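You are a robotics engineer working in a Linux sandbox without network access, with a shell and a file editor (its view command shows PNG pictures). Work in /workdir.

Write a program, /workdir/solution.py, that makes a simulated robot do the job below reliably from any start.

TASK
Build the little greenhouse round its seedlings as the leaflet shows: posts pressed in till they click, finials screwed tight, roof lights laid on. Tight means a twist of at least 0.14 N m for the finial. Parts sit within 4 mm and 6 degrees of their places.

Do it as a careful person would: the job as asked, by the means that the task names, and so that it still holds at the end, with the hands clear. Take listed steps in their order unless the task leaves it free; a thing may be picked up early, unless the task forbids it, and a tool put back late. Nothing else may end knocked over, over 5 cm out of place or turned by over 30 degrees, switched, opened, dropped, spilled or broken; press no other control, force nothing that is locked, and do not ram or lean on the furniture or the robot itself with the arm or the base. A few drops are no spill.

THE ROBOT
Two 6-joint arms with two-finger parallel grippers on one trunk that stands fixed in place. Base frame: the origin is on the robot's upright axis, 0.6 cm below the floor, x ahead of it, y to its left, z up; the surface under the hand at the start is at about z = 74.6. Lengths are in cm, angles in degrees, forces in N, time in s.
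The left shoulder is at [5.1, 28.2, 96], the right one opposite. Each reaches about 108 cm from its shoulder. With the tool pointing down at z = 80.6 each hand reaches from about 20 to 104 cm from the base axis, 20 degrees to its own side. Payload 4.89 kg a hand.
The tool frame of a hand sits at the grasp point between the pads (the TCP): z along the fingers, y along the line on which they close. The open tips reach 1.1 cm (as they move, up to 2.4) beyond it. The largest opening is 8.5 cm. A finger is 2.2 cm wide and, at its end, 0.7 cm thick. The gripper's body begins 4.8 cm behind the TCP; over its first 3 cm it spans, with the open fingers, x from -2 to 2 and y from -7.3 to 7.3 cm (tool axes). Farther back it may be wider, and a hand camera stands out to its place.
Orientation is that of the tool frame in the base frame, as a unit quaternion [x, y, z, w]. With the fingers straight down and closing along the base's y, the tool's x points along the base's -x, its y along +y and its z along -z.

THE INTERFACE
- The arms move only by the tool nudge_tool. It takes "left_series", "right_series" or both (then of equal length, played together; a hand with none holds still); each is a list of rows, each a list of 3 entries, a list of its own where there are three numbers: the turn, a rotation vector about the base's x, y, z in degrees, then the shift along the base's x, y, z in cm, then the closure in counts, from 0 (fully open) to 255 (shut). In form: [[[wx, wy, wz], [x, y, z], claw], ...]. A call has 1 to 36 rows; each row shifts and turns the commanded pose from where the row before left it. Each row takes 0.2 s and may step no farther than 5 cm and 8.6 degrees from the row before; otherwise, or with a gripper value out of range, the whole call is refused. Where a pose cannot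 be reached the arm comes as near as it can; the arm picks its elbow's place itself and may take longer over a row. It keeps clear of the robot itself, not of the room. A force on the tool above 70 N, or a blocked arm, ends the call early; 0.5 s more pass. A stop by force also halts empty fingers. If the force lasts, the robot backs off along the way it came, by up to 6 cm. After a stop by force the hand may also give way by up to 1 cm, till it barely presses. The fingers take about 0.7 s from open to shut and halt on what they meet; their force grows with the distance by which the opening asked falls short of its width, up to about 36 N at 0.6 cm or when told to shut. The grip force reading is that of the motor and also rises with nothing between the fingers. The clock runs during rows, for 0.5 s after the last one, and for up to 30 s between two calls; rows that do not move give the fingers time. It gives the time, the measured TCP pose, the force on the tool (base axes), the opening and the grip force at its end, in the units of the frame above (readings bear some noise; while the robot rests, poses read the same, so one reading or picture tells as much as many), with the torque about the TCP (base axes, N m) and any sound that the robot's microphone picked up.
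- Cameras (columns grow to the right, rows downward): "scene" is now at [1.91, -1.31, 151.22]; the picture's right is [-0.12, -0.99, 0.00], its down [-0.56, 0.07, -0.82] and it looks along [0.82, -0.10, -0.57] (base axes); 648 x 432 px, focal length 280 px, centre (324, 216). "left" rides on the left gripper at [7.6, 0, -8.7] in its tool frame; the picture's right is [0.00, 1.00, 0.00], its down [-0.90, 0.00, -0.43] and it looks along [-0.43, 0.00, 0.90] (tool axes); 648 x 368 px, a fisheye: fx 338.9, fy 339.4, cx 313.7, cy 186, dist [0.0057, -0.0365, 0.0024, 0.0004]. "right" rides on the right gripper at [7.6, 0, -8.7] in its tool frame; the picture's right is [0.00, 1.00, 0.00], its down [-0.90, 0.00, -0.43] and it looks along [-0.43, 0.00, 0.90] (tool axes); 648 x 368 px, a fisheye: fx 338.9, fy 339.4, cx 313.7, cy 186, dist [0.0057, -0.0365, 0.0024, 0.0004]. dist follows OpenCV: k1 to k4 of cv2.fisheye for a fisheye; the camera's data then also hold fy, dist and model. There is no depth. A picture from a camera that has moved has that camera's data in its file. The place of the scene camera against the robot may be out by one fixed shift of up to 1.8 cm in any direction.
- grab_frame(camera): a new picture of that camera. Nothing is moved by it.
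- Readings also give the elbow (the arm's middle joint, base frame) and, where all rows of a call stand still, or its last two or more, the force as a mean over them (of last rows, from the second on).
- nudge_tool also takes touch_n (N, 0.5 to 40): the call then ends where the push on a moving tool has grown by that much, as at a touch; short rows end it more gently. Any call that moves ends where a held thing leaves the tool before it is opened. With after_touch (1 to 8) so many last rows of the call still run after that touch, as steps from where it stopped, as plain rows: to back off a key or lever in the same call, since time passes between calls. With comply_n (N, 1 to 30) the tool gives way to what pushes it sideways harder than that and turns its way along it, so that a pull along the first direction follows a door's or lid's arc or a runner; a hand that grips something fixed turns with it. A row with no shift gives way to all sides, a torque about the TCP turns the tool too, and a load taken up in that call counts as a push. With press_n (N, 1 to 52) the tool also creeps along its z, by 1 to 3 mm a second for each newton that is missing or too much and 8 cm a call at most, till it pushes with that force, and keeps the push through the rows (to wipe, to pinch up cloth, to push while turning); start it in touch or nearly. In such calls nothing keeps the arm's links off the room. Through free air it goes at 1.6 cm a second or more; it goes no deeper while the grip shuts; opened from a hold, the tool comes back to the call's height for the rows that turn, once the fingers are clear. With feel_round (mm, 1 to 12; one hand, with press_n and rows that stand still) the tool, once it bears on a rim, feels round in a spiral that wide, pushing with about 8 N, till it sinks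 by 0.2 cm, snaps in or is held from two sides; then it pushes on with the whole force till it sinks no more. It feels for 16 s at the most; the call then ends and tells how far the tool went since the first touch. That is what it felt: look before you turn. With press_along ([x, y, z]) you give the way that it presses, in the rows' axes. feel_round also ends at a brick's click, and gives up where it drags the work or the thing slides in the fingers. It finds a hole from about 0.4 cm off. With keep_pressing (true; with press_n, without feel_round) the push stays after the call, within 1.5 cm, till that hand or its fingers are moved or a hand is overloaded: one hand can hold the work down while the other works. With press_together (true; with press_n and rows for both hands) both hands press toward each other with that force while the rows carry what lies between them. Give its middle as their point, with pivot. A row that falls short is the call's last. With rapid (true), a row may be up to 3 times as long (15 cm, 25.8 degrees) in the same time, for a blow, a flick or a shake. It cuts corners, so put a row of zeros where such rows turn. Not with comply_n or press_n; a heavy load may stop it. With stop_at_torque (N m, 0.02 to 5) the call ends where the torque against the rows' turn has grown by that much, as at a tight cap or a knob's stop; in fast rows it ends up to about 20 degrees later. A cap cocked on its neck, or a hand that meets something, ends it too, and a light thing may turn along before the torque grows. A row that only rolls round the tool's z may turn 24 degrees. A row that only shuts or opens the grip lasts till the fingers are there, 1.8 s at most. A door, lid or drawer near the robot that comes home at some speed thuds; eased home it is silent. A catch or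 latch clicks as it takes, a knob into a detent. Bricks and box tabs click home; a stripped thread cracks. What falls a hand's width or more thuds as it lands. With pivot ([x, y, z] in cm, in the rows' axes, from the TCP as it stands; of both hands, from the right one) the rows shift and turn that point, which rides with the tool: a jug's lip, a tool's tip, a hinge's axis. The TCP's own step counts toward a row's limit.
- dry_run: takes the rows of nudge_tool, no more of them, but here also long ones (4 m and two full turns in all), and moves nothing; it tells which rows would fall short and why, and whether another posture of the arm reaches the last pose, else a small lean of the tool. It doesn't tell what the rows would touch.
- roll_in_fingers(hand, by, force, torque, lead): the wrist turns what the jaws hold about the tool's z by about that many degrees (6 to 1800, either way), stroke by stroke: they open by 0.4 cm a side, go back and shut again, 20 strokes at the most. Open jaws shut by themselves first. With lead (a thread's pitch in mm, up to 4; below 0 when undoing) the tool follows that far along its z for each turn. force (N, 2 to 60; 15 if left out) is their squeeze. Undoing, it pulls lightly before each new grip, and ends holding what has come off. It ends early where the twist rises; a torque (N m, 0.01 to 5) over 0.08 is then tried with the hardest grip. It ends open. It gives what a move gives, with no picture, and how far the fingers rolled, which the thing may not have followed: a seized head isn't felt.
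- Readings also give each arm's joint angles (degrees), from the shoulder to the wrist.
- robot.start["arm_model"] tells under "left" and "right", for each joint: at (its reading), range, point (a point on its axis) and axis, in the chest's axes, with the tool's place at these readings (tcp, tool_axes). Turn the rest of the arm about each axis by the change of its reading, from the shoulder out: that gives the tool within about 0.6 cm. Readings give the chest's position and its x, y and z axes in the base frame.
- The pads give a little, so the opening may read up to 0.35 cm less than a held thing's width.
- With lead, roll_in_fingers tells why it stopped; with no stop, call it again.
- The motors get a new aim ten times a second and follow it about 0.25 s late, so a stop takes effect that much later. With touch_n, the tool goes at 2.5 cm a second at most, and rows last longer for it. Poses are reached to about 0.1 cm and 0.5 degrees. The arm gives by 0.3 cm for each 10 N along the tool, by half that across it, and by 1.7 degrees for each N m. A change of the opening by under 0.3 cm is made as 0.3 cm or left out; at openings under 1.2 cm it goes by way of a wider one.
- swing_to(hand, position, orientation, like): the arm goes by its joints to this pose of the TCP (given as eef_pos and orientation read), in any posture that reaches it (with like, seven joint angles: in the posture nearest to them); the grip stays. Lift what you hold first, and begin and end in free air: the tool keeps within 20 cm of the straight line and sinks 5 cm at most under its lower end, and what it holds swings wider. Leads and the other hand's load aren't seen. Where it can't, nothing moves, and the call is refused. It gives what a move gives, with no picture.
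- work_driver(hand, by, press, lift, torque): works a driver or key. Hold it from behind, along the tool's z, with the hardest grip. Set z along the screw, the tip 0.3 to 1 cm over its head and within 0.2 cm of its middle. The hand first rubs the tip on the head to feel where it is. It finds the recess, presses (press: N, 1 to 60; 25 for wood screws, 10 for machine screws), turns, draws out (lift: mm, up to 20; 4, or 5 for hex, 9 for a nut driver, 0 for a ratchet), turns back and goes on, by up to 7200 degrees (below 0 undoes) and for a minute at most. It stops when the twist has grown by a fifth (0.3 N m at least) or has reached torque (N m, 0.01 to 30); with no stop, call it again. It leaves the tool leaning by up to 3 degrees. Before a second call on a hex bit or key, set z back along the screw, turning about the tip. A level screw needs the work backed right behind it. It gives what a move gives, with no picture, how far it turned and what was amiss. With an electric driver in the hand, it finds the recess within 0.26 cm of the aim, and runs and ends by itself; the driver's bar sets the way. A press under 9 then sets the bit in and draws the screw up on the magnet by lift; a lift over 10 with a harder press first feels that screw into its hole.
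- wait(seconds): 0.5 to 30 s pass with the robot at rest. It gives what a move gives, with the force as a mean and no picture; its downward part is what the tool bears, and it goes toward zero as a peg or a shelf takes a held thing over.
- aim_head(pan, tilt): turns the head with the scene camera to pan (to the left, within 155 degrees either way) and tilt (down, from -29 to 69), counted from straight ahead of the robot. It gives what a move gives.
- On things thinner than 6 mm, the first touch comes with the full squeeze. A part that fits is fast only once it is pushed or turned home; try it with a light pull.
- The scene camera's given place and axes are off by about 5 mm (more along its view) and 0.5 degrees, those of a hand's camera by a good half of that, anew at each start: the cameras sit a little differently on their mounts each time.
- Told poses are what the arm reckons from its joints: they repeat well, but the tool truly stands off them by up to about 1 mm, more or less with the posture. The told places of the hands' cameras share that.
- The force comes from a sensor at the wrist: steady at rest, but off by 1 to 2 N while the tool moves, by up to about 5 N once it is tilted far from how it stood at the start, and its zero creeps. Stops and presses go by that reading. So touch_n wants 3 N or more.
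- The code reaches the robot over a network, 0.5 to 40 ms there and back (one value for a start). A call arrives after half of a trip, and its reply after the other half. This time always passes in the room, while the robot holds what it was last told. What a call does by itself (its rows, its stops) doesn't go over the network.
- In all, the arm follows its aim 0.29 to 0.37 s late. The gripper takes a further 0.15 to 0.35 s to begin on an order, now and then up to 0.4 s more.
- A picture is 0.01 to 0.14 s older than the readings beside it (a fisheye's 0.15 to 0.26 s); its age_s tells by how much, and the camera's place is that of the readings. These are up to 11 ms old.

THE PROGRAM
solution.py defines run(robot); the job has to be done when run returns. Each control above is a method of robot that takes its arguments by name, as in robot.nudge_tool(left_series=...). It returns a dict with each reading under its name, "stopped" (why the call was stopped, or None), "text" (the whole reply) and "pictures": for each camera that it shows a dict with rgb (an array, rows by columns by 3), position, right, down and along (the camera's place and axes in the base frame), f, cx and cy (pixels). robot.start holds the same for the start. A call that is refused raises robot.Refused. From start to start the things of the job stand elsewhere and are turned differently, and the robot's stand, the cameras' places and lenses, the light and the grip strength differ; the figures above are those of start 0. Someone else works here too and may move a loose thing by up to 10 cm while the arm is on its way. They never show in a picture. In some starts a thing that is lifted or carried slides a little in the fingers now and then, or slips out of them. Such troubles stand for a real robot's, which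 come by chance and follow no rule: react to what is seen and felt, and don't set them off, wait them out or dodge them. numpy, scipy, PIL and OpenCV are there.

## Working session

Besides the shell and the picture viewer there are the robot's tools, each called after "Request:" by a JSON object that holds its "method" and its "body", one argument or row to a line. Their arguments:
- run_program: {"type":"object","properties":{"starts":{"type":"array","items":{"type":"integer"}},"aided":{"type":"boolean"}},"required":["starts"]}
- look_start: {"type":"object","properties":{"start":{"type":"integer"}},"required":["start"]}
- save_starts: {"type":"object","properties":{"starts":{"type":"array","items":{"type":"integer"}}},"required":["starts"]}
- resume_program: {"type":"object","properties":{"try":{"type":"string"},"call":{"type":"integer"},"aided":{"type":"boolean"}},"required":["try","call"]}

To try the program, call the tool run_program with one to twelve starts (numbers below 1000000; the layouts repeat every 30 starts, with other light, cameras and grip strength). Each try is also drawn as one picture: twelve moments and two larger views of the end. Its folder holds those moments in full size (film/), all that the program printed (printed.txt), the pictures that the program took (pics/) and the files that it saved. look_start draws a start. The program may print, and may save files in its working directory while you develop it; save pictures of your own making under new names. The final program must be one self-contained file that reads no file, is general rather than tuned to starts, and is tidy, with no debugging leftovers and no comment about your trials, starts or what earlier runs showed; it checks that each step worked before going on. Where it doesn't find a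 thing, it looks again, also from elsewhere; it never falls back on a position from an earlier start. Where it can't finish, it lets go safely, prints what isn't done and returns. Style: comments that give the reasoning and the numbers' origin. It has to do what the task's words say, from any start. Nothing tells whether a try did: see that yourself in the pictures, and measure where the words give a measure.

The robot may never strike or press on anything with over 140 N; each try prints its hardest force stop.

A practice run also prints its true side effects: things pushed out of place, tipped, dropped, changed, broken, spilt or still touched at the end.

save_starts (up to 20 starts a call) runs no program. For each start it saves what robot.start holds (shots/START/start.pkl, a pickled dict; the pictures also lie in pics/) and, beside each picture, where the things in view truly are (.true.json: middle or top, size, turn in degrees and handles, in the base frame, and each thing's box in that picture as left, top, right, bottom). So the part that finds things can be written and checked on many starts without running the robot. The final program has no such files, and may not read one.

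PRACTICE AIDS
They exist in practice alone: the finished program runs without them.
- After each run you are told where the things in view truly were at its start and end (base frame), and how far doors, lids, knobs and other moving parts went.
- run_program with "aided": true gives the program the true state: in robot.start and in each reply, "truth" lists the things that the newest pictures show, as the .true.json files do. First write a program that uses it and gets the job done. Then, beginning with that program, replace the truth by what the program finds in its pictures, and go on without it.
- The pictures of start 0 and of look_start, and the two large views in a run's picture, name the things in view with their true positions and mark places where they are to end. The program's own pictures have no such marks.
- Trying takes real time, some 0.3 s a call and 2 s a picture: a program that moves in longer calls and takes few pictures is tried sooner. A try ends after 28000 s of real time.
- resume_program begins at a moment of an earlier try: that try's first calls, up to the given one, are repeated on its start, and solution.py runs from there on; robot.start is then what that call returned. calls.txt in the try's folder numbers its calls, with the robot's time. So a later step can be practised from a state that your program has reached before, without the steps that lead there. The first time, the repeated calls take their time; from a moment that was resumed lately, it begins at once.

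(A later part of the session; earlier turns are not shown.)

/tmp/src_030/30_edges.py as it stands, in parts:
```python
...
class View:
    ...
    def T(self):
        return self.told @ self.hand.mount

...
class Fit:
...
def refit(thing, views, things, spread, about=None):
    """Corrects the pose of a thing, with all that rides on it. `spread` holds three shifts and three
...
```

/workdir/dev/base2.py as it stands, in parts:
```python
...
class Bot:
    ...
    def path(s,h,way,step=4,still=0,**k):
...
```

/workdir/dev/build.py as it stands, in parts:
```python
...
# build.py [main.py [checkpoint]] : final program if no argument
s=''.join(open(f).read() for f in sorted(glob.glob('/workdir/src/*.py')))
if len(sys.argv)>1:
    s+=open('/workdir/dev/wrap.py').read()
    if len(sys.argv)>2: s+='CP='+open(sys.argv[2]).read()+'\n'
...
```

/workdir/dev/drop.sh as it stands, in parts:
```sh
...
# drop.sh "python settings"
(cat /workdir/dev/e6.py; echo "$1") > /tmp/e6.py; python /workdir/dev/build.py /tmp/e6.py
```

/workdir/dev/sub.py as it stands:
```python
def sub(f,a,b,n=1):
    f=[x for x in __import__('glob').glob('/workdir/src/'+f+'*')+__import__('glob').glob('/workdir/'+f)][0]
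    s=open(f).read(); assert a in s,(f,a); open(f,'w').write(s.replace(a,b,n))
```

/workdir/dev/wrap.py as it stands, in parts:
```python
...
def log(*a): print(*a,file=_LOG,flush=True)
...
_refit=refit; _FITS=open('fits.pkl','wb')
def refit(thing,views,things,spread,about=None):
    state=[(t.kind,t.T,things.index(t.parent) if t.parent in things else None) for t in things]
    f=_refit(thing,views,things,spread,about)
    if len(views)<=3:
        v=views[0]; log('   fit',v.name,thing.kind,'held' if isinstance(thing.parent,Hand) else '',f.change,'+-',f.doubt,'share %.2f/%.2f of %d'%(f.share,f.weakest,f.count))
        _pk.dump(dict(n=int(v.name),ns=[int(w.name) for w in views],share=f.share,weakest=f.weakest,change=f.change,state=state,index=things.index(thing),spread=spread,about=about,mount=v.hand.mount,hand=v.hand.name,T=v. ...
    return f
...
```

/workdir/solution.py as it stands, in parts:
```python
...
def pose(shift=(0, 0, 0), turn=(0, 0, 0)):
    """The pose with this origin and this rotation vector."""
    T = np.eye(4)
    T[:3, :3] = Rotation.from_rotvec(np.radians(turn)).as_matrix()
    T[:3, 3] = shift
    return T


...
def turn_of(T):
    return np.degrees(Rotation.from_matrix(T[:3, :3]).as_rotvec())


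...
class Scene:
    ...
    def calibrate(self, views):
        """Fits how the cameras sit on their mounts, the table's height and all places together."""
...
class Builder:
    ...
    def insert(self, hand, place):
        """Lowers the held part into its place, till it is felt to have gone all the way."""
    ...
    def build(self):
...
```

```bash
cd /workdir && cat src/30_edges.py src/35_fallen.py
```

```text
# ---------------------------------------------------------------- measuring by outlines

TRUST = np.array([0.25, 1, 1], np.float32)      # hue counts for more than brightness
MIX = np.array([[1 / 3, 1, 0], [1 / 3, -1, 1], [1 / 3, 0, -1]], np.float32) * TRUST
BLACK = 12      # added to each channel, so that the grain of dark pixels has no hue
SHADES = np.array(list(COLOURS.values())) * TRUST
# The glossy skirting serves only as a background; solids of later paints are too rough even for that.
VAGUE = PAINTS.index('skirting')


class View:
    """A picture from a hand's fisheye camera."""

    def __init__(self, picture, hand):
        self.hand, self.rgb = hand, np.ascontiguousarray(picture['rgb'])
        axes = np.column_stack([picture['right'], picture['down'], picture['along']])
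        self.told = pose(picture['position'], turn_of(axes))
        self.focal = np.array([picture['f'], picture['fy']])
        self.centre = np.array([picture['cx'], picture['cy']])
        self.lens = [*picture['dist'][::-1], 1]
        self.fingers = Thing('fingers', hand.T, shape=fingers_shape(hand.width))
        self.image = np.log(cv2.GaussianBlur(self.rgb.astype(np.float32), (0, 0), 0.7) + BLACK) @ MIX
        # The table top serves as the grey card for exposure and colour cast.
        for _ in range(2):
            tint = (self.image[::4, ::4] - SHADES[0]).reshape(-1, 3)
            tint = tint[(abs(tint) < (0.25, 0.09, 0.09)).all(1)]
            if len(tint) > 500:
                self.image -= np.median(tint, axis=0)

    @property
    def T(self):
        return self.told @ self.hand.mount

    def project(self, points):
        local = apply(inv(self.T), points)
        radius = np.hypot(local[..., 0], local[..., 1]) + 1e-9
        angle = np.minimum(np.arctan2(radius, local[..., 2]), 1.4)
        return local[..., :2] * (angle * np.polyval(self.lens, angle ** 2) / radius)[..., None] * self.focal + self.centre

    def rays(self, pixels):
        offsets = (pixels - self.centre) / self.focal
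        radius = norm(offsets, axis=-1, keepdims=True)
        angle = radius / np.polyval(self.lens, (radius / np.polyval(self.lens, radius ** 2)) ** 2)
        return np.concatenate([unit(offsets) * np.sin(angle), np.cos(angle)], -1) @ self.T[:3, :3].T

    def light(self, points):
        """The log brightness at these points."""
        return ndimage.map_coordinates(self.image[..., 0], self.project(points).T[::-1], order=1, mode='nearest') / TRUST[0]

    def shows(self, pixels, border=4):
        """The lens leaves the picture's corners black beyond about 330 px from its centre."""
        size = np.array(self.rgb.shape[1::-1])
        return ((pixels > border) & (pixels < size - 1 - border)).all(-1) & (norm(pixels - self.centre, axis=-1) < 320)


class Outline:
    """The visible outline of a thing in a view, and how the picture's colour changes across it."""

    STEP = 0.5      # px between the samples across an edge

    def __init__(self, view, thing, things, reach):
        self.view, self.thing, self.reach = view, thing, reach
        T, edges = thing.T, thing.shape.edges
        sight = edges[:, :3] - apply(inv(T), view.T[:3, 3])
        normals = edges[:, 6:12].reshape(-1, 2, 3)
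        facing = -dot(unit(sight)[:, None], normals)
        low, high, sharp = facing.min(1), facing.max(1), dot(normals[:, 0], normals[:, 1]) < 0.7
        away = normals[np.arange(len(edges)), facing.argmin(1)]
        # An outer face seen at a glancing angle mirrors the table, so there the outline is the edge before it.
        outer = (away @ thing.shape.corners.T).max(1) < dot(away, edges[:, :3]) + 0.45
        glancing = outer & sharp & (low >= 0) & (low < 0.25) & (high > 0.5)
        keep = (glancing | (low < 0) & (high > 0.12 * sharp)) & view.shows(view.project(apply(T, edges[:, :3])))
        edges, sight, glancing = edges[keep], sight[keep], glancing[keep]
        out = unit(np.cross(sight, edges[:, 3:6]))
        out *= np.sign(dot(out, away[keep]))[:, None]
        # One ray grazes the edge, to see if it is hidden; two pass 1.7 px to either side of it.
        rays = np.vstack([unit(unit(sight) + k * out) for k in (1e-4, -0.005, 0.005)]) @ T[:3, :3].T
        depth, paint = (a.reshape(3, -1) for a in cast([view.fingers, *things], view.T[:3, 3], rays))
        paint[2, glancing & (paint[2] == paint[1])] = 0
        step = SHADES[paint[1]] - SHADES[paint[2]]
        keep = ((depth[0] > norm(sight, axis=1) - np.where(paint[0] == 0, 0.6, 0.1)) & (paint[1] == edges[:, 12])
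                & (norm(step, axis=1) > 0.12) & (paint[1] < VAGUE) & (paint[2] <= VAGUE))
        self.points, self.paints, step = edges[keep, :3], paint[1:, keep].T, step[keep]
        self.pixels = view.project(apply(T, self.points))
        along = unit(view.project(apply(T, self.points + 0.01 * edges[keep, 3:6])) - self.pixels)
        across = view.project(apply(T, self.points + 0.01 * out[keep])) - self.pixels
        self.across = unit(across - along * dot(across, along)[:, None])
        self.steps = np.arange(-reach, reach + 0.1, self.STEP)
        self.contrast = np.zeros((len(self.points), len(self.steps)))
        if len(self.points):
            wider = np.arange(-reach - 1, reach + 1.1, self.STEP)
            line = self.pixels[:, None] + self.across[:, None] * wider[:, None]
            colour = sum(cv2.remap(view.image, (line + k * along[:, None]).astype(np.float32), None,
                                   cv2.INTER_LINEAR, borderMode=cv2.BORDER_REPLICATE) for k in (-1, 0, 1)) / 3
            inside = dot(colour, (step / dot(step, step)[:, None])[:, None])
            self.contrast = inside[:, :-4] - inside[:, 4:]      # share of the expected step, over 2 px
        # Every crest of the contrast is a place where the edge may be.
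        before, at, after = self.contrast[:, :-2], self.contrast[:, 1:-1], self.contrast[:, 2:]
        crest = (at > before) & (at >= after)
        self.places = self.steps[1:-1] + crest * self.STEP / 2 * (before - after) / np.minimum(before - 2 * at + after, -1e-9)
        self.strength = crest * ramp(at, 0.08, 0.4)

    def offsets(self):
        """How far the modelled outline has moved outward since the picture was sampled, in px."""
        return dot(self.view.project(apply(self.thing.T, self.points)) - self.pixels, self.across)


def align(pairs, things, place, spread):
    """Fits the parameters of place(x), which are expected within `spread` of 0, so that the outlines of
    the (view, thing) pairs fall on edges."""
    # A last parameter lets the outlines swell by about half a pixel, as blur makes bright things do.
    spread = np.array(spread, float)
    x, random = np.zeros(len(spread) + 1), np.random.default_rng(0)
    prior = np.eye(len(x))
    for reach, tolerances in ((20, (2.5, 1.5, 1)), (4, (1, 0.8, 0.8))):
        place(x[:-1] * spread)
        outlines = [Outline(view, thing, things, reach) for view, thing in pairs]
        places = np.vstack([o.places for o in outlines])
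        strength = np.vstack([o.strength for o in outlines])
        if len(places) < 8:
            place(0 * spread)
            return Fit(0 * spread, spread, 0, outlines)
        slopes = np.full((len(places), len(x)), 0.5)
        for k in np.arange(len(spread)):
            place((x + 0.01 * prior[k])[:-1] * spread)
            slopes[:, k] = np.concatenate([o.offsets() for o in outlines]) / 0.01
        # The few points on a short edge may tell as much as the many on a long one.
        leverage = dot(slopes @ inv(slopes.T @ slopes + prior), slopes)
        leverage /= leverage.sum()
        rows, move, x[-1] = np.arange(len(places)), 0 * x, 0
        if reach > 4:
            # Neighbouring edges are easily mistaken, so first draw many poses and keep the best.
            for scale, blur in ((1, 4), (0.4, 3), (0.15, 2)):
                bell = np.exp(-0.5 * (np.arange(-3 * blur, 3 * blur + 1) / blur) ** 2)
                support = np.exp(ndimage.grey_dilation(np.log(strength + 1e-6), structure=np.log(bell)[None]))
                draws = move + scale * np.vstack([0 * x, random.normal(size=(600, len(x)))])
                columns = np.rint((draws @ slopes.T + reach) / Outline.STEP - 1).astype(int)
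                score = support[rows, np.clip(columns, 0, support.shape[1] - 1)] @ leverage
                move = draws[np.argmax(score - 0.004 * dot(draws, draws))]
        for tolerance in np.repeat(tolerances, 2):
            misses = places - (slopes @ move)[:, None]
            weights = strength * np.exp(-0.5 * (misses / tolerance) ** 2)
            best = weights.argmax(1)
            weight = weights[rows, best]
            information = slopes.T @ (slopes * weight[:, None]) + prior
            move = np.linalg.solve(information, slopes.T @ (weight * places[rows, best]) - x)
        x += move
    place(x[:-1] * spread)
    found = weight > 0.15
    fit = Fit(x[:-1] * spread, np.sqrt(np.diag(inv(information)))[:-1] * spread, leverage @ found, outlines)
    fit.weakest = np.min((found @ slopes ** 2 + 5) / ((slopes ** 2).sum(0) + 5))
    return fit


class Fit:
    def __init__(self, change, doubt, share, outlines):
        self.change, self.doubt, self.share, self.outlines = change, doubt, share, outlines
        self.weakest = 0
        self.count = sum(len(o.points) for o in outlines)


def refit(thing, views, things, spread, about=None):
    """Corrects the pose of a thing, with all that rides on it. `spread` holds three shifts and three
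    turns, in the axes of the pose `about` (by default the base's, at the thing's origin)."""
    start = thing.T
    about = pose(start[:3, 3]) if about is None else about
    rest = inv(about) @ start

    def place(x):
        thing.T = about @ pose(x[:3], x[3:]) @ rest

    riders = [t for t in family(thing, things) if t is thing or t.kind != 'pot']     # pots sit loosely
    return align([(view, t) for view in views for t in riders], things, place, spread)



# ---------------------------------------------------------------- finding a part that has fallen

def skin(shape, count=150):
    """Points spread evenly over a shape, their normals and their paints."""
    random, hits = np.random.default_rng(0), []
    for eye in shape.middle + 100 * unit(random.normal(size=(100, 3))):
        rays = unit(shape.middle + shape.radius * random.uniform(-1, 1, (100, 3)) - eye)
        depth, paint = shape.cast(eye, rays)
        hits += [[*(eye + d * ray), p] for ray, d, p in zip(rays, depth, paint) if d < np.inf]
    points, paints = np.hsplit(random.permutation(hits)[:count], [3])
    return points, shape.planes[abs(points @ shape.planes[:, :3].T + shape.planes[:, 3]).argmin(1), :3], paints[:, 0].astype(int)


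def surprise(view, things):
    """For every second pixel: how far off the known things are, and how much better than they each paint
    would explain its colour, from -1 to 1."""
    pixels = np.moveaxis(np.mgrid[:view.rgb.shape[0]:2, :view.rgb.shape[1]:2][::-1], 0, -1)
    depth, known = (a.reshape(pixels.shape[:2])
                    for a in cast([view.fingers, *things], view.T[:3, 3], view.rays(pixels.reshape(-1, 2))))
    misfits = 0.4
    for light in (1, 0.6, 0.35, 0.2):   # side faces are darker than tops
        shades = np.log(light * (np.exp(SHADES @ inv(MIX)) - BLACK) + BLACK) @ MIX
        misfits = np.minimum(misfits, norm(view.image[::2, ::2, None] - shades.astype(np.float32), axis=-1) + 0.04 * (1 - light))
    gains = np.clip((np.take_along_axis(misfits, known[..., None], -1) - misfits) / 0.15, -1, 1)
    return depth, gains * (view.shows(pixels) & (known != PAINTS.index('other')))[..., None]


def tumbled_poses(scene, part, views, centre, span):
    """Poses in any attitude, within `span` of `centre`, in which a part would cover what nothing else explains."""
    points, normals, paints = skin(part.shape)
    points, corners = points - part.shape.middle, part.shape.corners - part.shape.middle
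    surprises = [surprise(view, scene.others(part)) for view in views]
    random = np.random.default_rng(0)

    def score(middles, turns, lenience):
        R = turns.as_matrix()
        middles[:, 2] = np.maximum(middles[:, 2], scene.level - (R[:, 2] @ corners.T).min(1))
        where, facing = middles[:, None] + points @ R.transpose(0, 2, 1), normals @ R.transpose(0, 2, 1)
        total = 0
        for view, (depth, gains) in zip(views, surprises):
            column, row = np.clip(np.rint(view.project(where) / 2), 0, np.array(depth.shape[::-1]) - 1).astype(int).T
            sight = view.T[:3, 3] - where
            area = np.maximum(dot(facing, unit(sight)), 0) * (norm(sight, axis=-1) < depth[row.T, column.T])
            total += (area * np.maximum(gains[row.T, column.T, paints], lenience - 1)).mean(1)
        return 4 * total / len(views)       # on average a quarter of a surface faces the eye

    # Many blind throws first; the best of them then climb to the pose that suits them best.
    count = int(10 * span[0] * span[1]) + 2000
    middles = np.column_stack([centre[:2] + span * random.uniform(-1, 1, (count, 2)),
                               scene.level + random.exponential(2, count)])
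    quaternions = random.normal(size=(count, 4))
    quaternions[::3, :2] = 0        # it may well have landed upright
    turns = Rotation.from_quat(quaternions)
    best = np.argsort(-score(middles, turns, 1))[:40]
    for reach in np.geomspace(1, 0.04, 40):
        picks = np.repeat(best, 16)
        jolts = reach * random.normal(size=(len(picks), 6)) * (np.arange(len(picks)) % 16 / 15)[:, None]
        middles, turns = middles[picks] + 1.5 * jolts[:, :3], Rotation.from_rotvec(2 / part.shape.radius * jolts[:, 3:]) * turns[picks]
        scores = score(middles, turns, reach ** 2)
        best = 16 * np.arange(len(best)) + scores.reshape(-1, 16).argmax(1)
    return [(scores[i], pose(middles[i], turns[i].as_rotvec(degrees=True)) @ pose(-part.shape.middle))
            for i in sorted(best, key=lambda i: -scores[i])]
```

```bash
cd /workdir && cat src/40_search.py; sed -n 200,420p src/60_plan.py
```

```text
# ---------------------------------------------------------------- finding things by their colour

CELL = 0.4
TELLING_PAINT = {'leaflet': 'paper', 'plinth': 'red', 'pot': 'leaf', 'finial': 'brass',
                 'mat': 'green', 'post rack': 'green', 'post': 'green', 'gable': 'green', 'beam': 'green',
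                 'pane rack': 'white', 'long pane': 'white', 'short pane': 'white', 'roof light': 'white'}


def likeness(view, paint):
    """For each pixel: how much it looks like the paint, and whether the fingers leave it free."""
    light, red, yellow = np.moveaxis(view.image / TRUST, -1, 0)
    pale = ramp(abs(red), 0.17, 0.11) * ramp(yellow, 0.22, 0.14)
    like = {'table': ramp(red, 0.1, 0.16) * ramp(yellow - red, -0.07, -0.02) * ramp(yellow - red, 0.26, 0.2),
            'red': ramp(red - yellow, 0.02, 0.08) * ramp(red, 0.15, 0.22) * ramp(light, 3.8, 4.1),
            'green': ramp(red, 0.05, -0.1) * ramp(yellow, 0.5, 0.4) * ramp(yellow, 0, 0.06),
            'leaf': ramp(red, 0, -0.15) * ramp(yellow, 0.36, 0.46),
            'brass': ramp(yellow - red, 0.18, 0.3) * ramp(red, -0.05, 0.03),
            'white': pale * ramp(light, 4.85, 5.15),
            'paper': pale * ramp(light, 4.2, 4.5)}[paint]
    free = np.ones(like.shape, np.float32)
    points = view.fingers.shape.edges[:, :3]
    for side in BOTH:
        pixels = view.project(apply(view.fingers.T, points[side * points[:, 1] > 0]))
        cv2.fillConvexPoly(free, cv2.convexHull(pixels.astype(np.int32)), 0)
    return np.dstack([like * free, free]).astype(np.float32)


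def layers(views, paint, xs, ys, heights):
    """For each height, a map of how much the views agree that this paint is there."""
    likes, result = [likeness(view, paint) for view in views], {}
    for z in heights:
        points = np.stack(np.meshgrid(xs, ys, z, indexing='ij'), -1)[:, :, 0]
        total = np.zeros((len(xs), len(ys), 2))
        for view, like in zip(views, likes):
            pixels = view.project(points)
            weight = view.shows(pixels) * (40 / norm(points - view.T[:3, 3], axis=-1)) ** 4
            total += cv2.remap(like, pixels.astype(np.float32), None, cv2.INTER_LINEAR) * weight[..., None]
        result[z] = (total[..., 0] / (total[..., 1] + 1e-3)).astype(np.float32)
    return result


def pattern(things):
    """The paint of things that stand at the origin, and points just inside and just outside it."""
    paint = TELLING_PAINT[things[0].kind]
    size = max(norm(apply(t.T, t.shape.corners)[:, :2], axis=1).max() for t in things) + 2
    axis = np.arange(-size, size, CELL)
    eye = np.array([0, 0, 2000.0])
    rays = unit(np.stack(np.meshgrid(axis, axis, 0, indexing='ij'), -1).reshape(-1, 3) - eye)
    depth, seen = (a.reshape(len(axis), -1) for a in cast(things, eye, rays))
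    inside = seen == PAINTS.index(paint)
    distance, nearest = ndimage.distance_transform_edt(~inside, CELL, return_indices=True)
    points = eye + rays.reshape(len(axis), -1, 3) * depth[tuple(nearest)][..., None]
    unknown = np.isfinite(depth) & (seen == PAINTS.index('other'))
    random = np.random.default_rng(0)
    return paint, [random.permutation(points[mask])[:120] for mask in (
        inside & (ndimage.distance_transform_edt(inside | unknown, CELL) < 1.3),
        (distance > 0.7) & (distance < 1.3) & ~unknown)]


def candidates(views, paint, sets, centre, span, yaws):
    """Where within `span` of `centre` a pattern shows, the best first: (score from 0 to 1, pose)."""
    points = np.vstack(sets)
    weights = np.concatenate([np.full(len(s), sign / len(s), np.float32) for s, sign in zip(sets, (1, -1))])
    heights = centre[2] + np.round(points[:, 2] * 2) / 2
    cells = [np.rint(apply(upright(yaw=yaw), points)[:, :2] / CELL).astype(int) for yaw in yaws]
    low, high = np.min(cells, (0, 1)), np.max(cells, (0, 1))
    half = np.ceil(np.array(span) / CELL).astype(int)
    xs, ys = (centre[k] + CELL * np.arange(low[k] - half[k], high[k] + half[k] + 1) for k in (0, 1))
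    maps = layers(views, paint, xs, ys, set(heights))
    scores = np.zeros((len(yaws), *(2 * half + 1)), np.float32)
    for score, offsets in zip(scores, cells):
        for (i, j), z, weight in zip(offsets - low, heights, weights):
            score += weight * maps[z][i:i + score.shape[0], j:j + score.shape[1]]
    best = scores.max(0)
    peaks = np.argwhere((best == ndimage.maximum_filter(best, 7)) & (best > 0.12))
    return [(best[i, j], upright(*(centre[:2] + CELL * ([i, j] - half)), centre[2], yaws[scores[:, i, j].argmax()]))
            for i, j in sorted(peaks, key=lambda p: -best[tuple(p)])[:30]]


class Scene:
    """What is known to be on the table."""

    def __init__(self):
        self.table = Thing('table')
        self.things = [self.table]

    @property
    def level(self):
        return self.table.T[2, 3]

    def all(self, kind):
        return [t for t in self.things if t.kind == kind]

    def others(self, *things):
        return [t for t in self.things if t not in things and t.parent not in things]

    def without(self, *things):
        rest = copy.copy(self)
        rest.things = self.others(*things)
        return rest

    def on_table(self, points, margin=0):
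        return (apply(inv(self.table.T), points)[..., :2] > margin).all(-1) & (
            apply(inv(self.table.T), points)[..., 0] < 66 - margin)

    def stand(self, thing):
        thing.T = upright(*thing.T[:2, 3], self.level, yaw_of(thing.T))

    def find_table(self, views, level):
        """By its front edge and its right end."""
        sets = [np.array([(d, y, 0) for y in range(2, 112, 2)] + [(x, d, 0) for x in range(2, 50)]) for d in (0.6, -0.6)]
        found = candidates(views, 'table', sets, np.array([60, -70, level]), (22, 35), np.arange(-15, 15, 0.5))
        if not found or found[0][0] < 0.4:
            return False
        self.table.T = found[0][1]
        return True

    def find_plinth(self, views):
        """The plinth tells the table's height. Its outline only matches well once the cameras are calibrated on it."""
        plinth = Thing('plinth')
        self.things.append(plinth)
        for _, plinth.T in candidates(views, *pattern([plinth]), *self.area(plinth, None), np.arange(0, 180, 3))[:1]:
            refit(plinth, views, self.things, (0.3, 0.3, 0.8, 0, 0, 1.5))
            if self.find_table(views, plinth.T[2, 3]) and self.calibrate(views).share > 0.6:
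                return plinth

    def find_bystanders(self, views):
        for kind, middle in (('leaflet', (46, 64, 0)), ('mat', (24, 128, 0))):
            found = candidates(views, *pattern([Thing(kind)]), apply(self.table.T, middle), (15, 30),
                               yaw_of(self.table.T) + np.arange(-20, 21, 2))
            self.things += [Thing(kind, T) for score, T in found[:1] if score > 0.4]

    def calibrate(self, views):
        """Fits how the cameras sit on their mounts, the table's height and all places together."""
        hands = list(dict.fromkeys(view.hand for view in views))
        loose = [t for t in self.things if not t.parent and t is not self.table]
        table, starts = self.table.T, [t.T for t in loose]
        mounts = [hand.mount for hand in hands]

        def place(x):
            self.table.T = upright(z=x[0]) @ table
            threes = iter(x[1:].reshape(-1, 3))
            for hand, mount in zip(hands, mounts):
                hand.mount = mount @ pose(next(threes), next(threes))
            for thing, start, (dx, dy, yaw) in zip(loose, starts, threes):
                thing.T = start @ upright(dx, dy, x[0], yaw)

        crisp = [t for t in self.things if t.kind not in ('table', 'leaflet', 'mat', 'pot', 'finial')]
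        pairs = [(view, t) for view in views for t in [view.fingers, *crisp]]
        return align(pairs, self.things, place, [0.4] + [0.25] * 6 * len(hands) + [0.3, 0.3, 1] * len(loose))

    def follow(self, thing, views, spread, about=None, sags=()):
        """Measures a thing again, and says whether it is still about there. Unless it matches as if it had
        hardly moved, it is also tried lower by the `sags`, and with a wider spread."""
        before, best = thing.T, (0.45, None)
        for sag, scale, penalty in ((0, 1, 0), *[(sag, 1, 0.08) for sag in sags], (0, 4, 0.1)):
            thing.T = upright(z=-sag) @ before
            fit = refit(thing, views, self.things, scale * np.array(spread), about)
            best = max(best, (fit.share - penalty, thing.T), key=lambda b: b[0])
            if best[0] > 0.78:
                break
        thing.T = before if best[1] is None else best[1]
        return best[1] is not None

    def area(self, thing, within):
        """The middle and half sides of the patch of table round a thing; without a limit, of all of it."""
        if within:
            return np.array([*thing.middle[:2], self.level]), np.array([within, within])
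        return apply(self.table.T, (33, 64, 0)), np.array([42, 68])

    def seek(self, thing, views, within=None):
        """Looks for a thing that stands upright on the table, and says whether it is found."""
        centre, span = self.area(thing, within)
        centre[2] -= thing.shape.corners[:, 2].min()
        group, others, before, found = family(thing, self.things), self.others(thing), thing.T, []
        yaws = [0] if thing.kind in ('pot', 'finial') else np.arange(0, 360 if thing.kind == 'pane rack' else 180, 3)
        thing.T = np.eye(4)
        for score, T in candidates(views, *pattern(group), centre, span, yaws):
            thing.T = T
            feet = (apply(t.T, 0.7 * t.shape.edges[:, :3] + 0.3 * t.shape.middle) * (1, 1, 0) for t in group)
            taken = any(np.mean(gaps(others, foot + (0, 0, self.level + 0.2)) < 0) >= 0.25 for foot in feet)
            if len(found) < 5 and self.on_table(T[:3, 3]) and not taken:
                fit = refit(thing, views, self.things, (0.3, 0.3, 0, 0, 0, 1.5))
                found.append((score * fit.share * (fit.share > 0.45), thing.T))
                log('seek', thing.kind, score, fit.share)
        quality, thing.T = max([(0.15, before)] + found, key=lambda f: f[0])
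        return quality > 0.15

    def seek_fallen(self, part, views, within=None):
        """Looks for a part however it lies, and says whether it is found."""
        before, found = part.T, []
        for score, part.T in tumbled_poses(self, part, views, *self.area(part, within))[:12]:
            fit = refit(part, views, self.things, [0.3] * 3 + [25 / part.shape.radius] * 3, pose(part.middle))
            found.append((score * fit.share * (fit.share > 0.45), part.T))
            log('fallen', part.kind, score, fit.share, part.middle, part.T[:3, 2])
        quality, part.T = max([(0.1, before)] + found, key=lambda f: f[0])
        return quality > 0.1

    def add(self, kind, views):
        thing = Thing(kind)
        self.things += [thing] + [Thing(part, T, thing) for part, T in RACKS.get(kind, [])]
        if self.seek(thing, views):
            return thing
        self.things = self.others(thing)

            met.append(other)
    return met, np.vstack(swept)


def sideways_gap(thing, points):
    """The least distance, seen from above, between a thing and the points."""
    hull = ConvexHull(apply(thing.T, thing.shape.corners)[:, :2], qhull_options='QJ').equations
    return (points[:, :2] @ hull[:, :2].T + hull[:, 2]).max(1).min()


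def in_its_turn(scene, kind, site):
    """The scene as it will be when the last part of this kind is fitted to the plinth at that site."""
    kinds = list(STEPS)[:list(STEPS).index(kind) + 1]
    future = scene.without(*[t for t in scene.things if t.kind in kinds[:-1]])
    future.things += [Thing(fitted, site @ place) for fitted in kinds for place in STEPS[fitted]]
    return future


def spare_place(scene, part, site, places, avoid):
    """A free place on the table, off the points to avoid, that a part can be brought to and from
    which it can go on to one of these places on the plinth at that site."""
    handling, racked = HANDLING[part.kind], part.kind in RACKED
    standing = [upright(yaw=yaw) for yaw in range(0, 360 // len(handling.turns), 30)]
    spots = np.array([scene.table.T @ upright(x, y) @ rest for x in np.arange(4, 42, 2) for y in np.arange(10, 116, 2)
                      for rest in standing * (not racked) + handling.rests * bool(racked or part.toppled)])
    if not len(spots):
        return None
    others = scene.others(part, scene.table)

    def room(T):
        stand_in = Thing(part.kind, T)
        foot = footprint(scene, [stand_in])
        near = [t for t in others if norm((t.middle - stand_in.middle)[:2]) < t.shape.radius + part.shape.radius + 4]
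        gap = min([sideways_gap(stand_in, avoid)] + [sideways_gap(t, foot) for t in near])
        return np.inf if gap < 2.5 else 2 * ramp(gap, 5, 2.5)

    spots = spots[[scene.on_table(apply(T, part.shape.corners), 2.5).all() and norm((T - part.T)[:2, 3]) > 1 for T in spots]]
    turned = efforts(scene, part.kind, spots)
    there = turned.min(-1)
    here = efforts(scene, part.kind, [part.T])[0]
    now = np.reshape([best_turn(scene, part, part.T, here, a, g)[1] for a, g in np.ndindex(there[0].shape)], (2, -1))
    later = efforts(scene, part.kind, site @ np.array(places), building=True).min((0, -1))
    if part.toppled and not racked:     # it may have to be stood up on the table before it can go on
        later = np.minimum(later, [20 if grasp.tilt <= -40 else np.inf for grasp in handling.grasps])
    costs = (now + there).min((1, 2)) + (there + later).min((1, 2))
    legs = (now, scene), (later, in_its_turn(scene, part.kind, site))

    def extra(i):
        cost = room(spots[i]) - costs[i]
        for other_end, then in legs:
            if cost < np.inf:
                cost += cheapest(other_end + there[i], lambda a, g: best_turn(
                    then, part, spots[i], turned[i], a, g)[1] - there[i, a, g])[1]
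        return cost

    index, _ = cheapest(costs + norm(spots[:, :2, 3] - part.T[:2, 3], axis=1) / 30, extra, 4000)
    return index and spots[index]


def first_to_move(scene, part):
    """The part itself, unless a loose neighbour leaves no room to take it."""
    foot = footprint(scene, [part])
    near = [t for t in scene.others(part) if t.kind in STEPS and not t.parent and sideways_gap(t, foot) < 5]
    near.sort(key=lambda t: sideways_gap(t, foot))
    if Carry(scene.without(*near), part, part.T, part.T).cost == np.inf:
        return part
    return next((t for t in [part, *near] if Carry(scene, t, t.T, t.T).cost < np.inf), part)


def drag_for(scene, part):
    """The arm, and its first and last pose, to drag a lying part by its top to where it can be taken."""
    rest, above = scene.without(part), part.middle + (0, 0, 20)
    top = upright(*above[:2], above[2] - min(20, *cast([part], above, np.array([[0, 0, -1]]))[0]))
    along = unit(part.T[:3, 2] * (1, 1, 0))
    shifts = np.array([apply(upright(yaw=yaw), length * along) for yaw in range(0, 360, 15) for length in (4, 7, 10, 13)])

    def extra(i):
        feet = np.vstack([footprint(scene, [part], pose(shift)) for shift in np.linspace(0, shifts[i], 7)])
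        squeeze = max(0, 0.3 - min(sideways_gap(t, feet) for t in rest.things[1:]))
        end = pose(shifts[i]) @ part.T
        return 10 * squeeze + Carry(scene, part, end, end).cost if squeeze < 1.5 and scene.on_table(feet, 2).all() else np.inf

    index, _ = cheapest(norm(shifts, axis=1) / 3, extra)
    carry = index and Carry(rest, Thing('spot', top, shape=part.shape), top, pose(shifts[index]) @ top, slide=True)
    if carry and carry.choice:
        start = top @ carry.take_turn @ carry.grasp.T
        return carry.arm, start, pose(shifts[index]) @ start


def bed_down(scene, part):
    """A part that is measured as nearly standing or lying on the table does so exactly."""
    handling, corners = HANDLING[part.kind], part.shape.corners
    if part.kind == 'post' and part.toppled:    # its outline hardly tells its roll, but it rests on a face
        part.T = part.T @ upright(yaw=np.degrees(np.arctan2(part.T[2, 1], part.T[2, 0])))
    rests = [upright(z=-corners[:, 2].min()), *handling.rests[:1]]
    rest = max((T @ turn for T in rests for turn in handling.turns), key=lambda T: T[2, :3] @ part.T[2, :3])
    turn = Rotation.align_vectors([(0, 0, 1)], [part.T[:3, :3] @ rest[2, :3]])[0].as_rotvec(degrees=True)
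    T = pose((*part.middle[:2], scene.level + apply(rest, part.shape.middle)[2]), turn) @ pose(-part.middle) @ part.T
    if norm(apply(T - part.T, corners), axis=1).mean() < 0.65:
        part.T = T


def tell_ends(scene, part, views):
    """Outlines tell neither the ends of a lying post apart, nor a lying finial from a standing one.
    The post's pale tenon does, and so does the finial's dark bore."""
    def light(T, points, facing=(1, 0, 0)):
        weights = [max(0.01, unit(apply(inv(T), view.T[:3, 3])) @ facing) ** 2 for view in views]
        return np.average([np.median(view.light(apply(T, points))) for view in views], weights=weights)

    if part.kind == 'post' and part.toppled:
        tenon, beside = (list(itertools.product([0.6], (-y, y), (-0.5, -0.9))) for y in (0.4, 0.9))
        part.T = max(part.T, part.T @ pose((0, 0, 10), (180, 0, 0)), key=lambda T: light(T, tenon) - light(T, beside) / 2)
    if part.kind == 'finial':
        knurl = apply(part.T, (0, 0, 0.8))
        poses = [upright(*knurl[:2], scene.level, yaw) @ HANDLING['finial'].rests[0] for yaw in range(0, 360, 5)]
        bores = [light(T, [(0, 0, 0)], (0, 0, -1)) for T in poses]
        log('ends', min(bores), 5 * np.argmin(bores))
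        if min(bores) < 3.85:       # brass doesn't get darker than 4.1, even in shade
            part.T = poses[np.argmin(bores)]
            scene.follow(part, views, (0.15, 0.15, 0, 0, 0, 8), pose(knurl))


def pivoted(pane, view, pads):
    """The pose of a held pane that may have pivoted between the pads. Seen edge-on it is a pale stripe,
    which ends at its lower corner; an outline would be caught by the bright pin on the post behind."""
    angles, corner = np.arange(-15, 15, 0.1), (pane.shape.corners[:, 0].max(), 0, 0)
    poses = [pads @ pose(turn=(0, angle, 0)) @ inv(pads) @ pane.T for angle in angles]
    pixels = view.project(np.array([apply(T, corner) for T in poses]))
    pale = ndimage.map_coordinates(likeness(view, 'paper')[..., 0], pixels.T[::-1], order=1)
    end = max(0, np.argmax(np.cumsum(pale - 0.5)) - 2)      # blur lengthens the stripe by half a pixel
    hidden = apply(inv(poses[end]), view.T[:3, 3])[0] < corner[0] + 0.7      # by the upper corner
    log('pivot', angles[end], hidden)
    return pane.T if hidden and angles[end] > 0 else poses[end]


def shifts(T, xs, ys, yaws):
    """Poses round this one, and the cost of moving a thing so far."""
    grid = np.array(list(itertools.product(xs, ys, yaws)))
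    poses = np.array([upright(x, y) @ T @ upright(yaw=yaw) for x, y, yaw in grid])
    return poses, norm(grid[:, :2], axis=1) / 3 + abs(grid[:, 2]) / 20 + 2 * grid.any(1)


def best_shift(scene, thing, handle, poses, costs, serves=lambda: True):
    """The best of these poses that a thing can be slid to by its handle, once loose parts are cleared."""
    def extra(i):
        start, cost = thing.T, 0
        if not np.allclose(poses[i], start):
            met, swept = in_the_way(scene, thing, poses[i])
            if not scene.on_table(swept, 1.5).all() or any(t.parent or t.kind not in STEPS for t in met):
                return np.inf
            cost = 4 * len(met) + 6 * max(0, 1 - sideways_gap(scene.all('post rack')[0], swept))
            cost += Carry(scene, handle, handle.T, poses[i] @ inv(start) @ handle.T, slide=True).cost / 3
        thing.T = poses[i]
        good = cost < np.inf and serves()
        thing.T = start
        return cost if good else np.inf

    index, _ = cheapest(costs, extra, 3000)
    return index and poses[index]


def building_site(scene, plinth):
    """Where the plinth has to stand for the arms to reach every place on it, with a little to spare."""
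    sites, costs = shifts(plinth.T, range(-26, 4, 2), range(-10, 26, 2), range(-75, 91, 15))
    for kind, places in STEPS.items():
        parts = [t.T for t in scene.all(kind)]
        take = efforts(scene, kind, parts, spare=0.8).min(-1)
        if kind == 'long pane':
            if not np.isfinite(take).any((1, 2)).all():
                # Their rack will be turned toward the left arm, and sweeps a circle as it goes.
                rack = inv(sites) @ scene.all('pane rack')[0].T[:, 3]
                costs = costs + 8 * (norm(np.maximum(abs(rack[:, :2]) - (11.8, 8.3), 0), axis=1) < 12.8)
            take = np.array([[0], [200]])
        elif kind in ('post', 'short pane'):
            take = np.minimum(take, 200).mean(0)
        else:
            take = np.minimum(take, 4).mean(0)  # these can be stood on the table to change hands
        for place in places[:1] if kind == 'pot' else places:
            put = efforts(scene, kind, sites @ place, building=True, spare=1.1).min(-1)
            costs = costs + (take + put).min((1, 2)) / 2
    return best_shift(scene, plinth, plinth, sites, costs)


def rack_site(scene, handle, home, panes, places, last):
    """Where the pane rack has to be slid, by the pane that serves as its handle, for one of the panes to
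    get to the first of the places. Before the last pane leaves it, it has to be back about at `home`."""
    rack, kind = handle.parent, panes[0].kind
    sites, costs = shifts(home, range(-8, 5), (-6, -4, -2, -1, 0, 1, 2), range(-80, 81, 10))
    sites, costs = np.array([rack.T, *sites]), np.array([-1, *costs])
    off = inv(home) @ sites
    costs[(norm(off[:, :2, 3], axis=1) > 3.2) | (off[:, 0, 0] < np.cos(np.radians(21)))] += np.inf if last else 3
    takes = [efforts(scene, kind, sites @ pane.local, spare=1.1).min(-1) for pane in panes]
    for take, pane in zip(takes, panes):
        take[0] = efforts(scene, kind, [pane.T]).min(-1)    # where it stands, nothing needs to be spared
    puts = efforts(scene, kind, places, building=True).min(-1)
    jobs = np.array([[(take + put).min((1, 2)) for take in takes] for put in puts])
    costs += np.where(jobs[0].min(0) < np.inf, np.minimum(jobs, 25).mean((0, 1)), np.inf)
    return best_shift(scene, rack, handle, sites, costs, lambda: any(
        Carry(scene, pane, pane.T, places[0], building=True).cost < np.inf for pane in panes))
```

```bash
cd /workdir && python - <<'EOF'
import sys,re,glob; sys.path.insert(0,'dev')
from sub import sub
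sub('30','''    the (view, thing) pairs fall on edges."""''','''    the (view, thing) pairs fall on edges. Returns the share of the outlines that then does."""''')
sub('30',"return Fit(0 * spread, spread, 0, outlines)","return 0")
s=open('src/30_edges.py').read()
a=s.index("    found = weight > 0.15\n"); b=s.index("def refit(")
s=s[:a]+"    return leverage @ (weight > 0.15)\n\n\n"+s[b:]
open('src/30_edges.py','w').write(s.rstrip()+'\n\n')
sub('40',"self.calibrate(views).share > 0.6","self.calibrate(views) > 0.6")
sub('40',"""            fit = refit(thing, views, self.things, scale * np.array(spread), about)
            best = max(best, (fit.share - penalty, thing.T), key=lambda b: b[0])
            if best[0] > 0.78:""","""            share = refit(thing, views, self.things, scale * np.array(spread), about)
            best = max(best, (share - penalty, thing.T), key=lambda b: b[0])
            if best[0] > SURE:""")
sub('40',"before, best = thing.T, (0.45, None)","before, best = thing.T, (SEEN, None)")
sub('40',"""                fit = refit(thing, views, self.things, (0.3, 0.3, 0, 0, 0, 1.5))
                found.append((score * fit.share * (fit.share > 0.45), thing.T))
                log('seek', thing.kind, score, fit.share)""","""                share = refit(thing, views, self.things, (0.3, 0.3, 0, 0, 0, 1.5))
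                found.append((score * share * (share > SEEN), thing.T))
                log('seek', thing.kind, score, share)""")
sub('40',"""            fit = refit(part, views, self.things, [0.3] * 3 + [25 / part.shape.radius] * 3, pose(part.middle))
            found.append((score * fit.share * (fit.share > 0.45), part.T))
            log('fallen', part.kind, score, fit.share,""","""            share = refit(part, views, self.things, [0.3] * 3 + [25 / part.shape.radius] * 3, pose(part.middle))
            found.append((score * share * (share > SEEN), part.T))
            log('fallen', part.kind, score, share,""")
sub('40',"CELL = 0.4\n","""CELL = 0.4      # of the maps of the table: about 3 px, from where the hands look at it
SEEN = 0.45     # a share of an outline that wood grain and clutter don't reach,
SURE = 0.78     # and one that a wrong pose of the right thing doesn't
""")
for f in glob.glob('src/*.py'):
    s=open(f).read(); s=re.sub(r'(?m)^(\s+log\(.*\))$',r'\1  # dev',s); open(f,'w').write(s.rstrip()+'\n\n')
sub('dev/build.py',"if len(sys.argv)>1:","if len(sys.argv)==1: s=''.join(l for l in s.splitlines(True) if not l.rstrip().endswith('# dev'))\nif len(sys.argv)>1:")
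sub('dev/wrap.py',"    f=_refit(thing,views,things,spread,about)\n","    b=thing.T; A=pose(b[:3,3]) if about is None else about\n    f=_refit(thing,views,things,spread,about); D=inv(A)@thing.T@inv(b)@A; change=np.array([*D[:3,3],*turn_of(D)])\n")
sub('dev/wrap.py',"f.change,'+-',f.doubt,'share %.2f/%.2f of %d'%(f.share,f.weakest,f.count))","change,'share %.2f'%f)")
sub('dev/wrap.py',"share=f.share,weakest=f.weakest,change=f.change","share=f,change=change")
EOF
python dev/build.py && awk 'length>120{print FILENAME": "FNR": "length": "$0}' solution.py; python -m pyflakes solution.py 2>&1 | head; grep -n "log(" solution.py | grep -v "np.log"; wc -l solution.py
```

```text
solution.py: 126: 134:     'hole': (3.3, -0.05, 0.1), 'skirting': (3.8, 0.4, 0.38), 'leaf': (4.6, -0.35, 0.7), 'paper': (5.0, 0.06, 0.1), 'other': (0, 0, 0)}
solution.py: 180: 121:          'pane rack': [('short pane' if y < 0 else 'long pane', upright(0, y, 0.6)) for y in (-6.75, -2.25, 2.25, 6.75)]}
solution.py: 296: 122:         return local[..., :2] * (angle * np.polyval(self.lens, angle ** 2) / radius)[..., None] * self.focal + self.centre
solution.py: 306: 124:         return ndimage.map_coordinates(self.image[..., 0], self.project(points).T[::-1], order=1, mode='nearest') / TRUST[0]
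solution.py: 358: 126:         self.places = self.steps[1:-1] + crest * self.STEP / 2 * (before - after) / np.minimum(before - 2 * at + after, -1e-9)
solution.py: 435: 129:     return points, shape.planes[abs(points @ shape.planes[:, :3].T + shape.planes[:, 3]).argmin(1), :3], paints[:, 0].astype(int)
solution.py: 447: 129:         misfits = np.minimum(misfits, norm(view.image[::2, ::2, None] - shades.astype(np.float32), axis=-1) + 0.04 * (1 - light))
solution.py: 482: 135:         middles, turns = middles[picks] + 1.5 * jolts[:, :3], Rotation.from_rotvec(2 / part.shape.radius * jolts[:, 3:]) * turns[picks]
solution.py: 601: 121:         sets = [np.array([(d, y, 0) for y in range(2, 112, 2)] + [(x, d, 0) for x in range(2, 50)]) for d in (0.6, -0.6)]
solution.py: 1107: 125:     spots = spots[[scene.on_table(apply(T, part.shape.corners), 2.5).all() and norm((T - part.T)[:2, 3]) > 1 for T in spots]]
solution.py: 1145: 122:     shifts = np.array([apply(upright(yaw=yaw), length * along) for yaw in range(0, 360, 15) for length in (4, 7, 10, 13)])
solution.py: 1151: 126:         return 10 * squeeze + Carry(scene, part, end, end).cost if squeeze < 1.5 and scene.on_table(feet, 2).all() else np.inf
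solution.py: 1182: 122:         part.T = max(part.T, part.T @ pose((0, 0, 10), (180, 0, 0)), key=lambda T: light(T, tenon) - light(T, beside) / 2)
solution.py: 1377: 122:         return [self.look_at(centre + (x * distance, y, 0), distance, name) for x, y in ((0, 0), (-0.2, 12), (0.15, -12))]
solution.py: 1459: 132:         straight = upright(*part.T[:3, 3], yaw_of(part.T)) @ inv(part.local) if part.kind in RACKED and not part.toppled else hand.T
solution.py: 1576: 123:                     self.persist(self.set_aside, part, self.house.T, STEPS[part.kind], footprint(self.scene, [self.house]))
solution.py: 1586: 127:         self.slide(rack, handle, rack_site(self.scene, handle, home, self.stock(kind), self.house.T @ places, len(spare) == 1))
python3.13: No module named pyflakes
1796 solution.py
```

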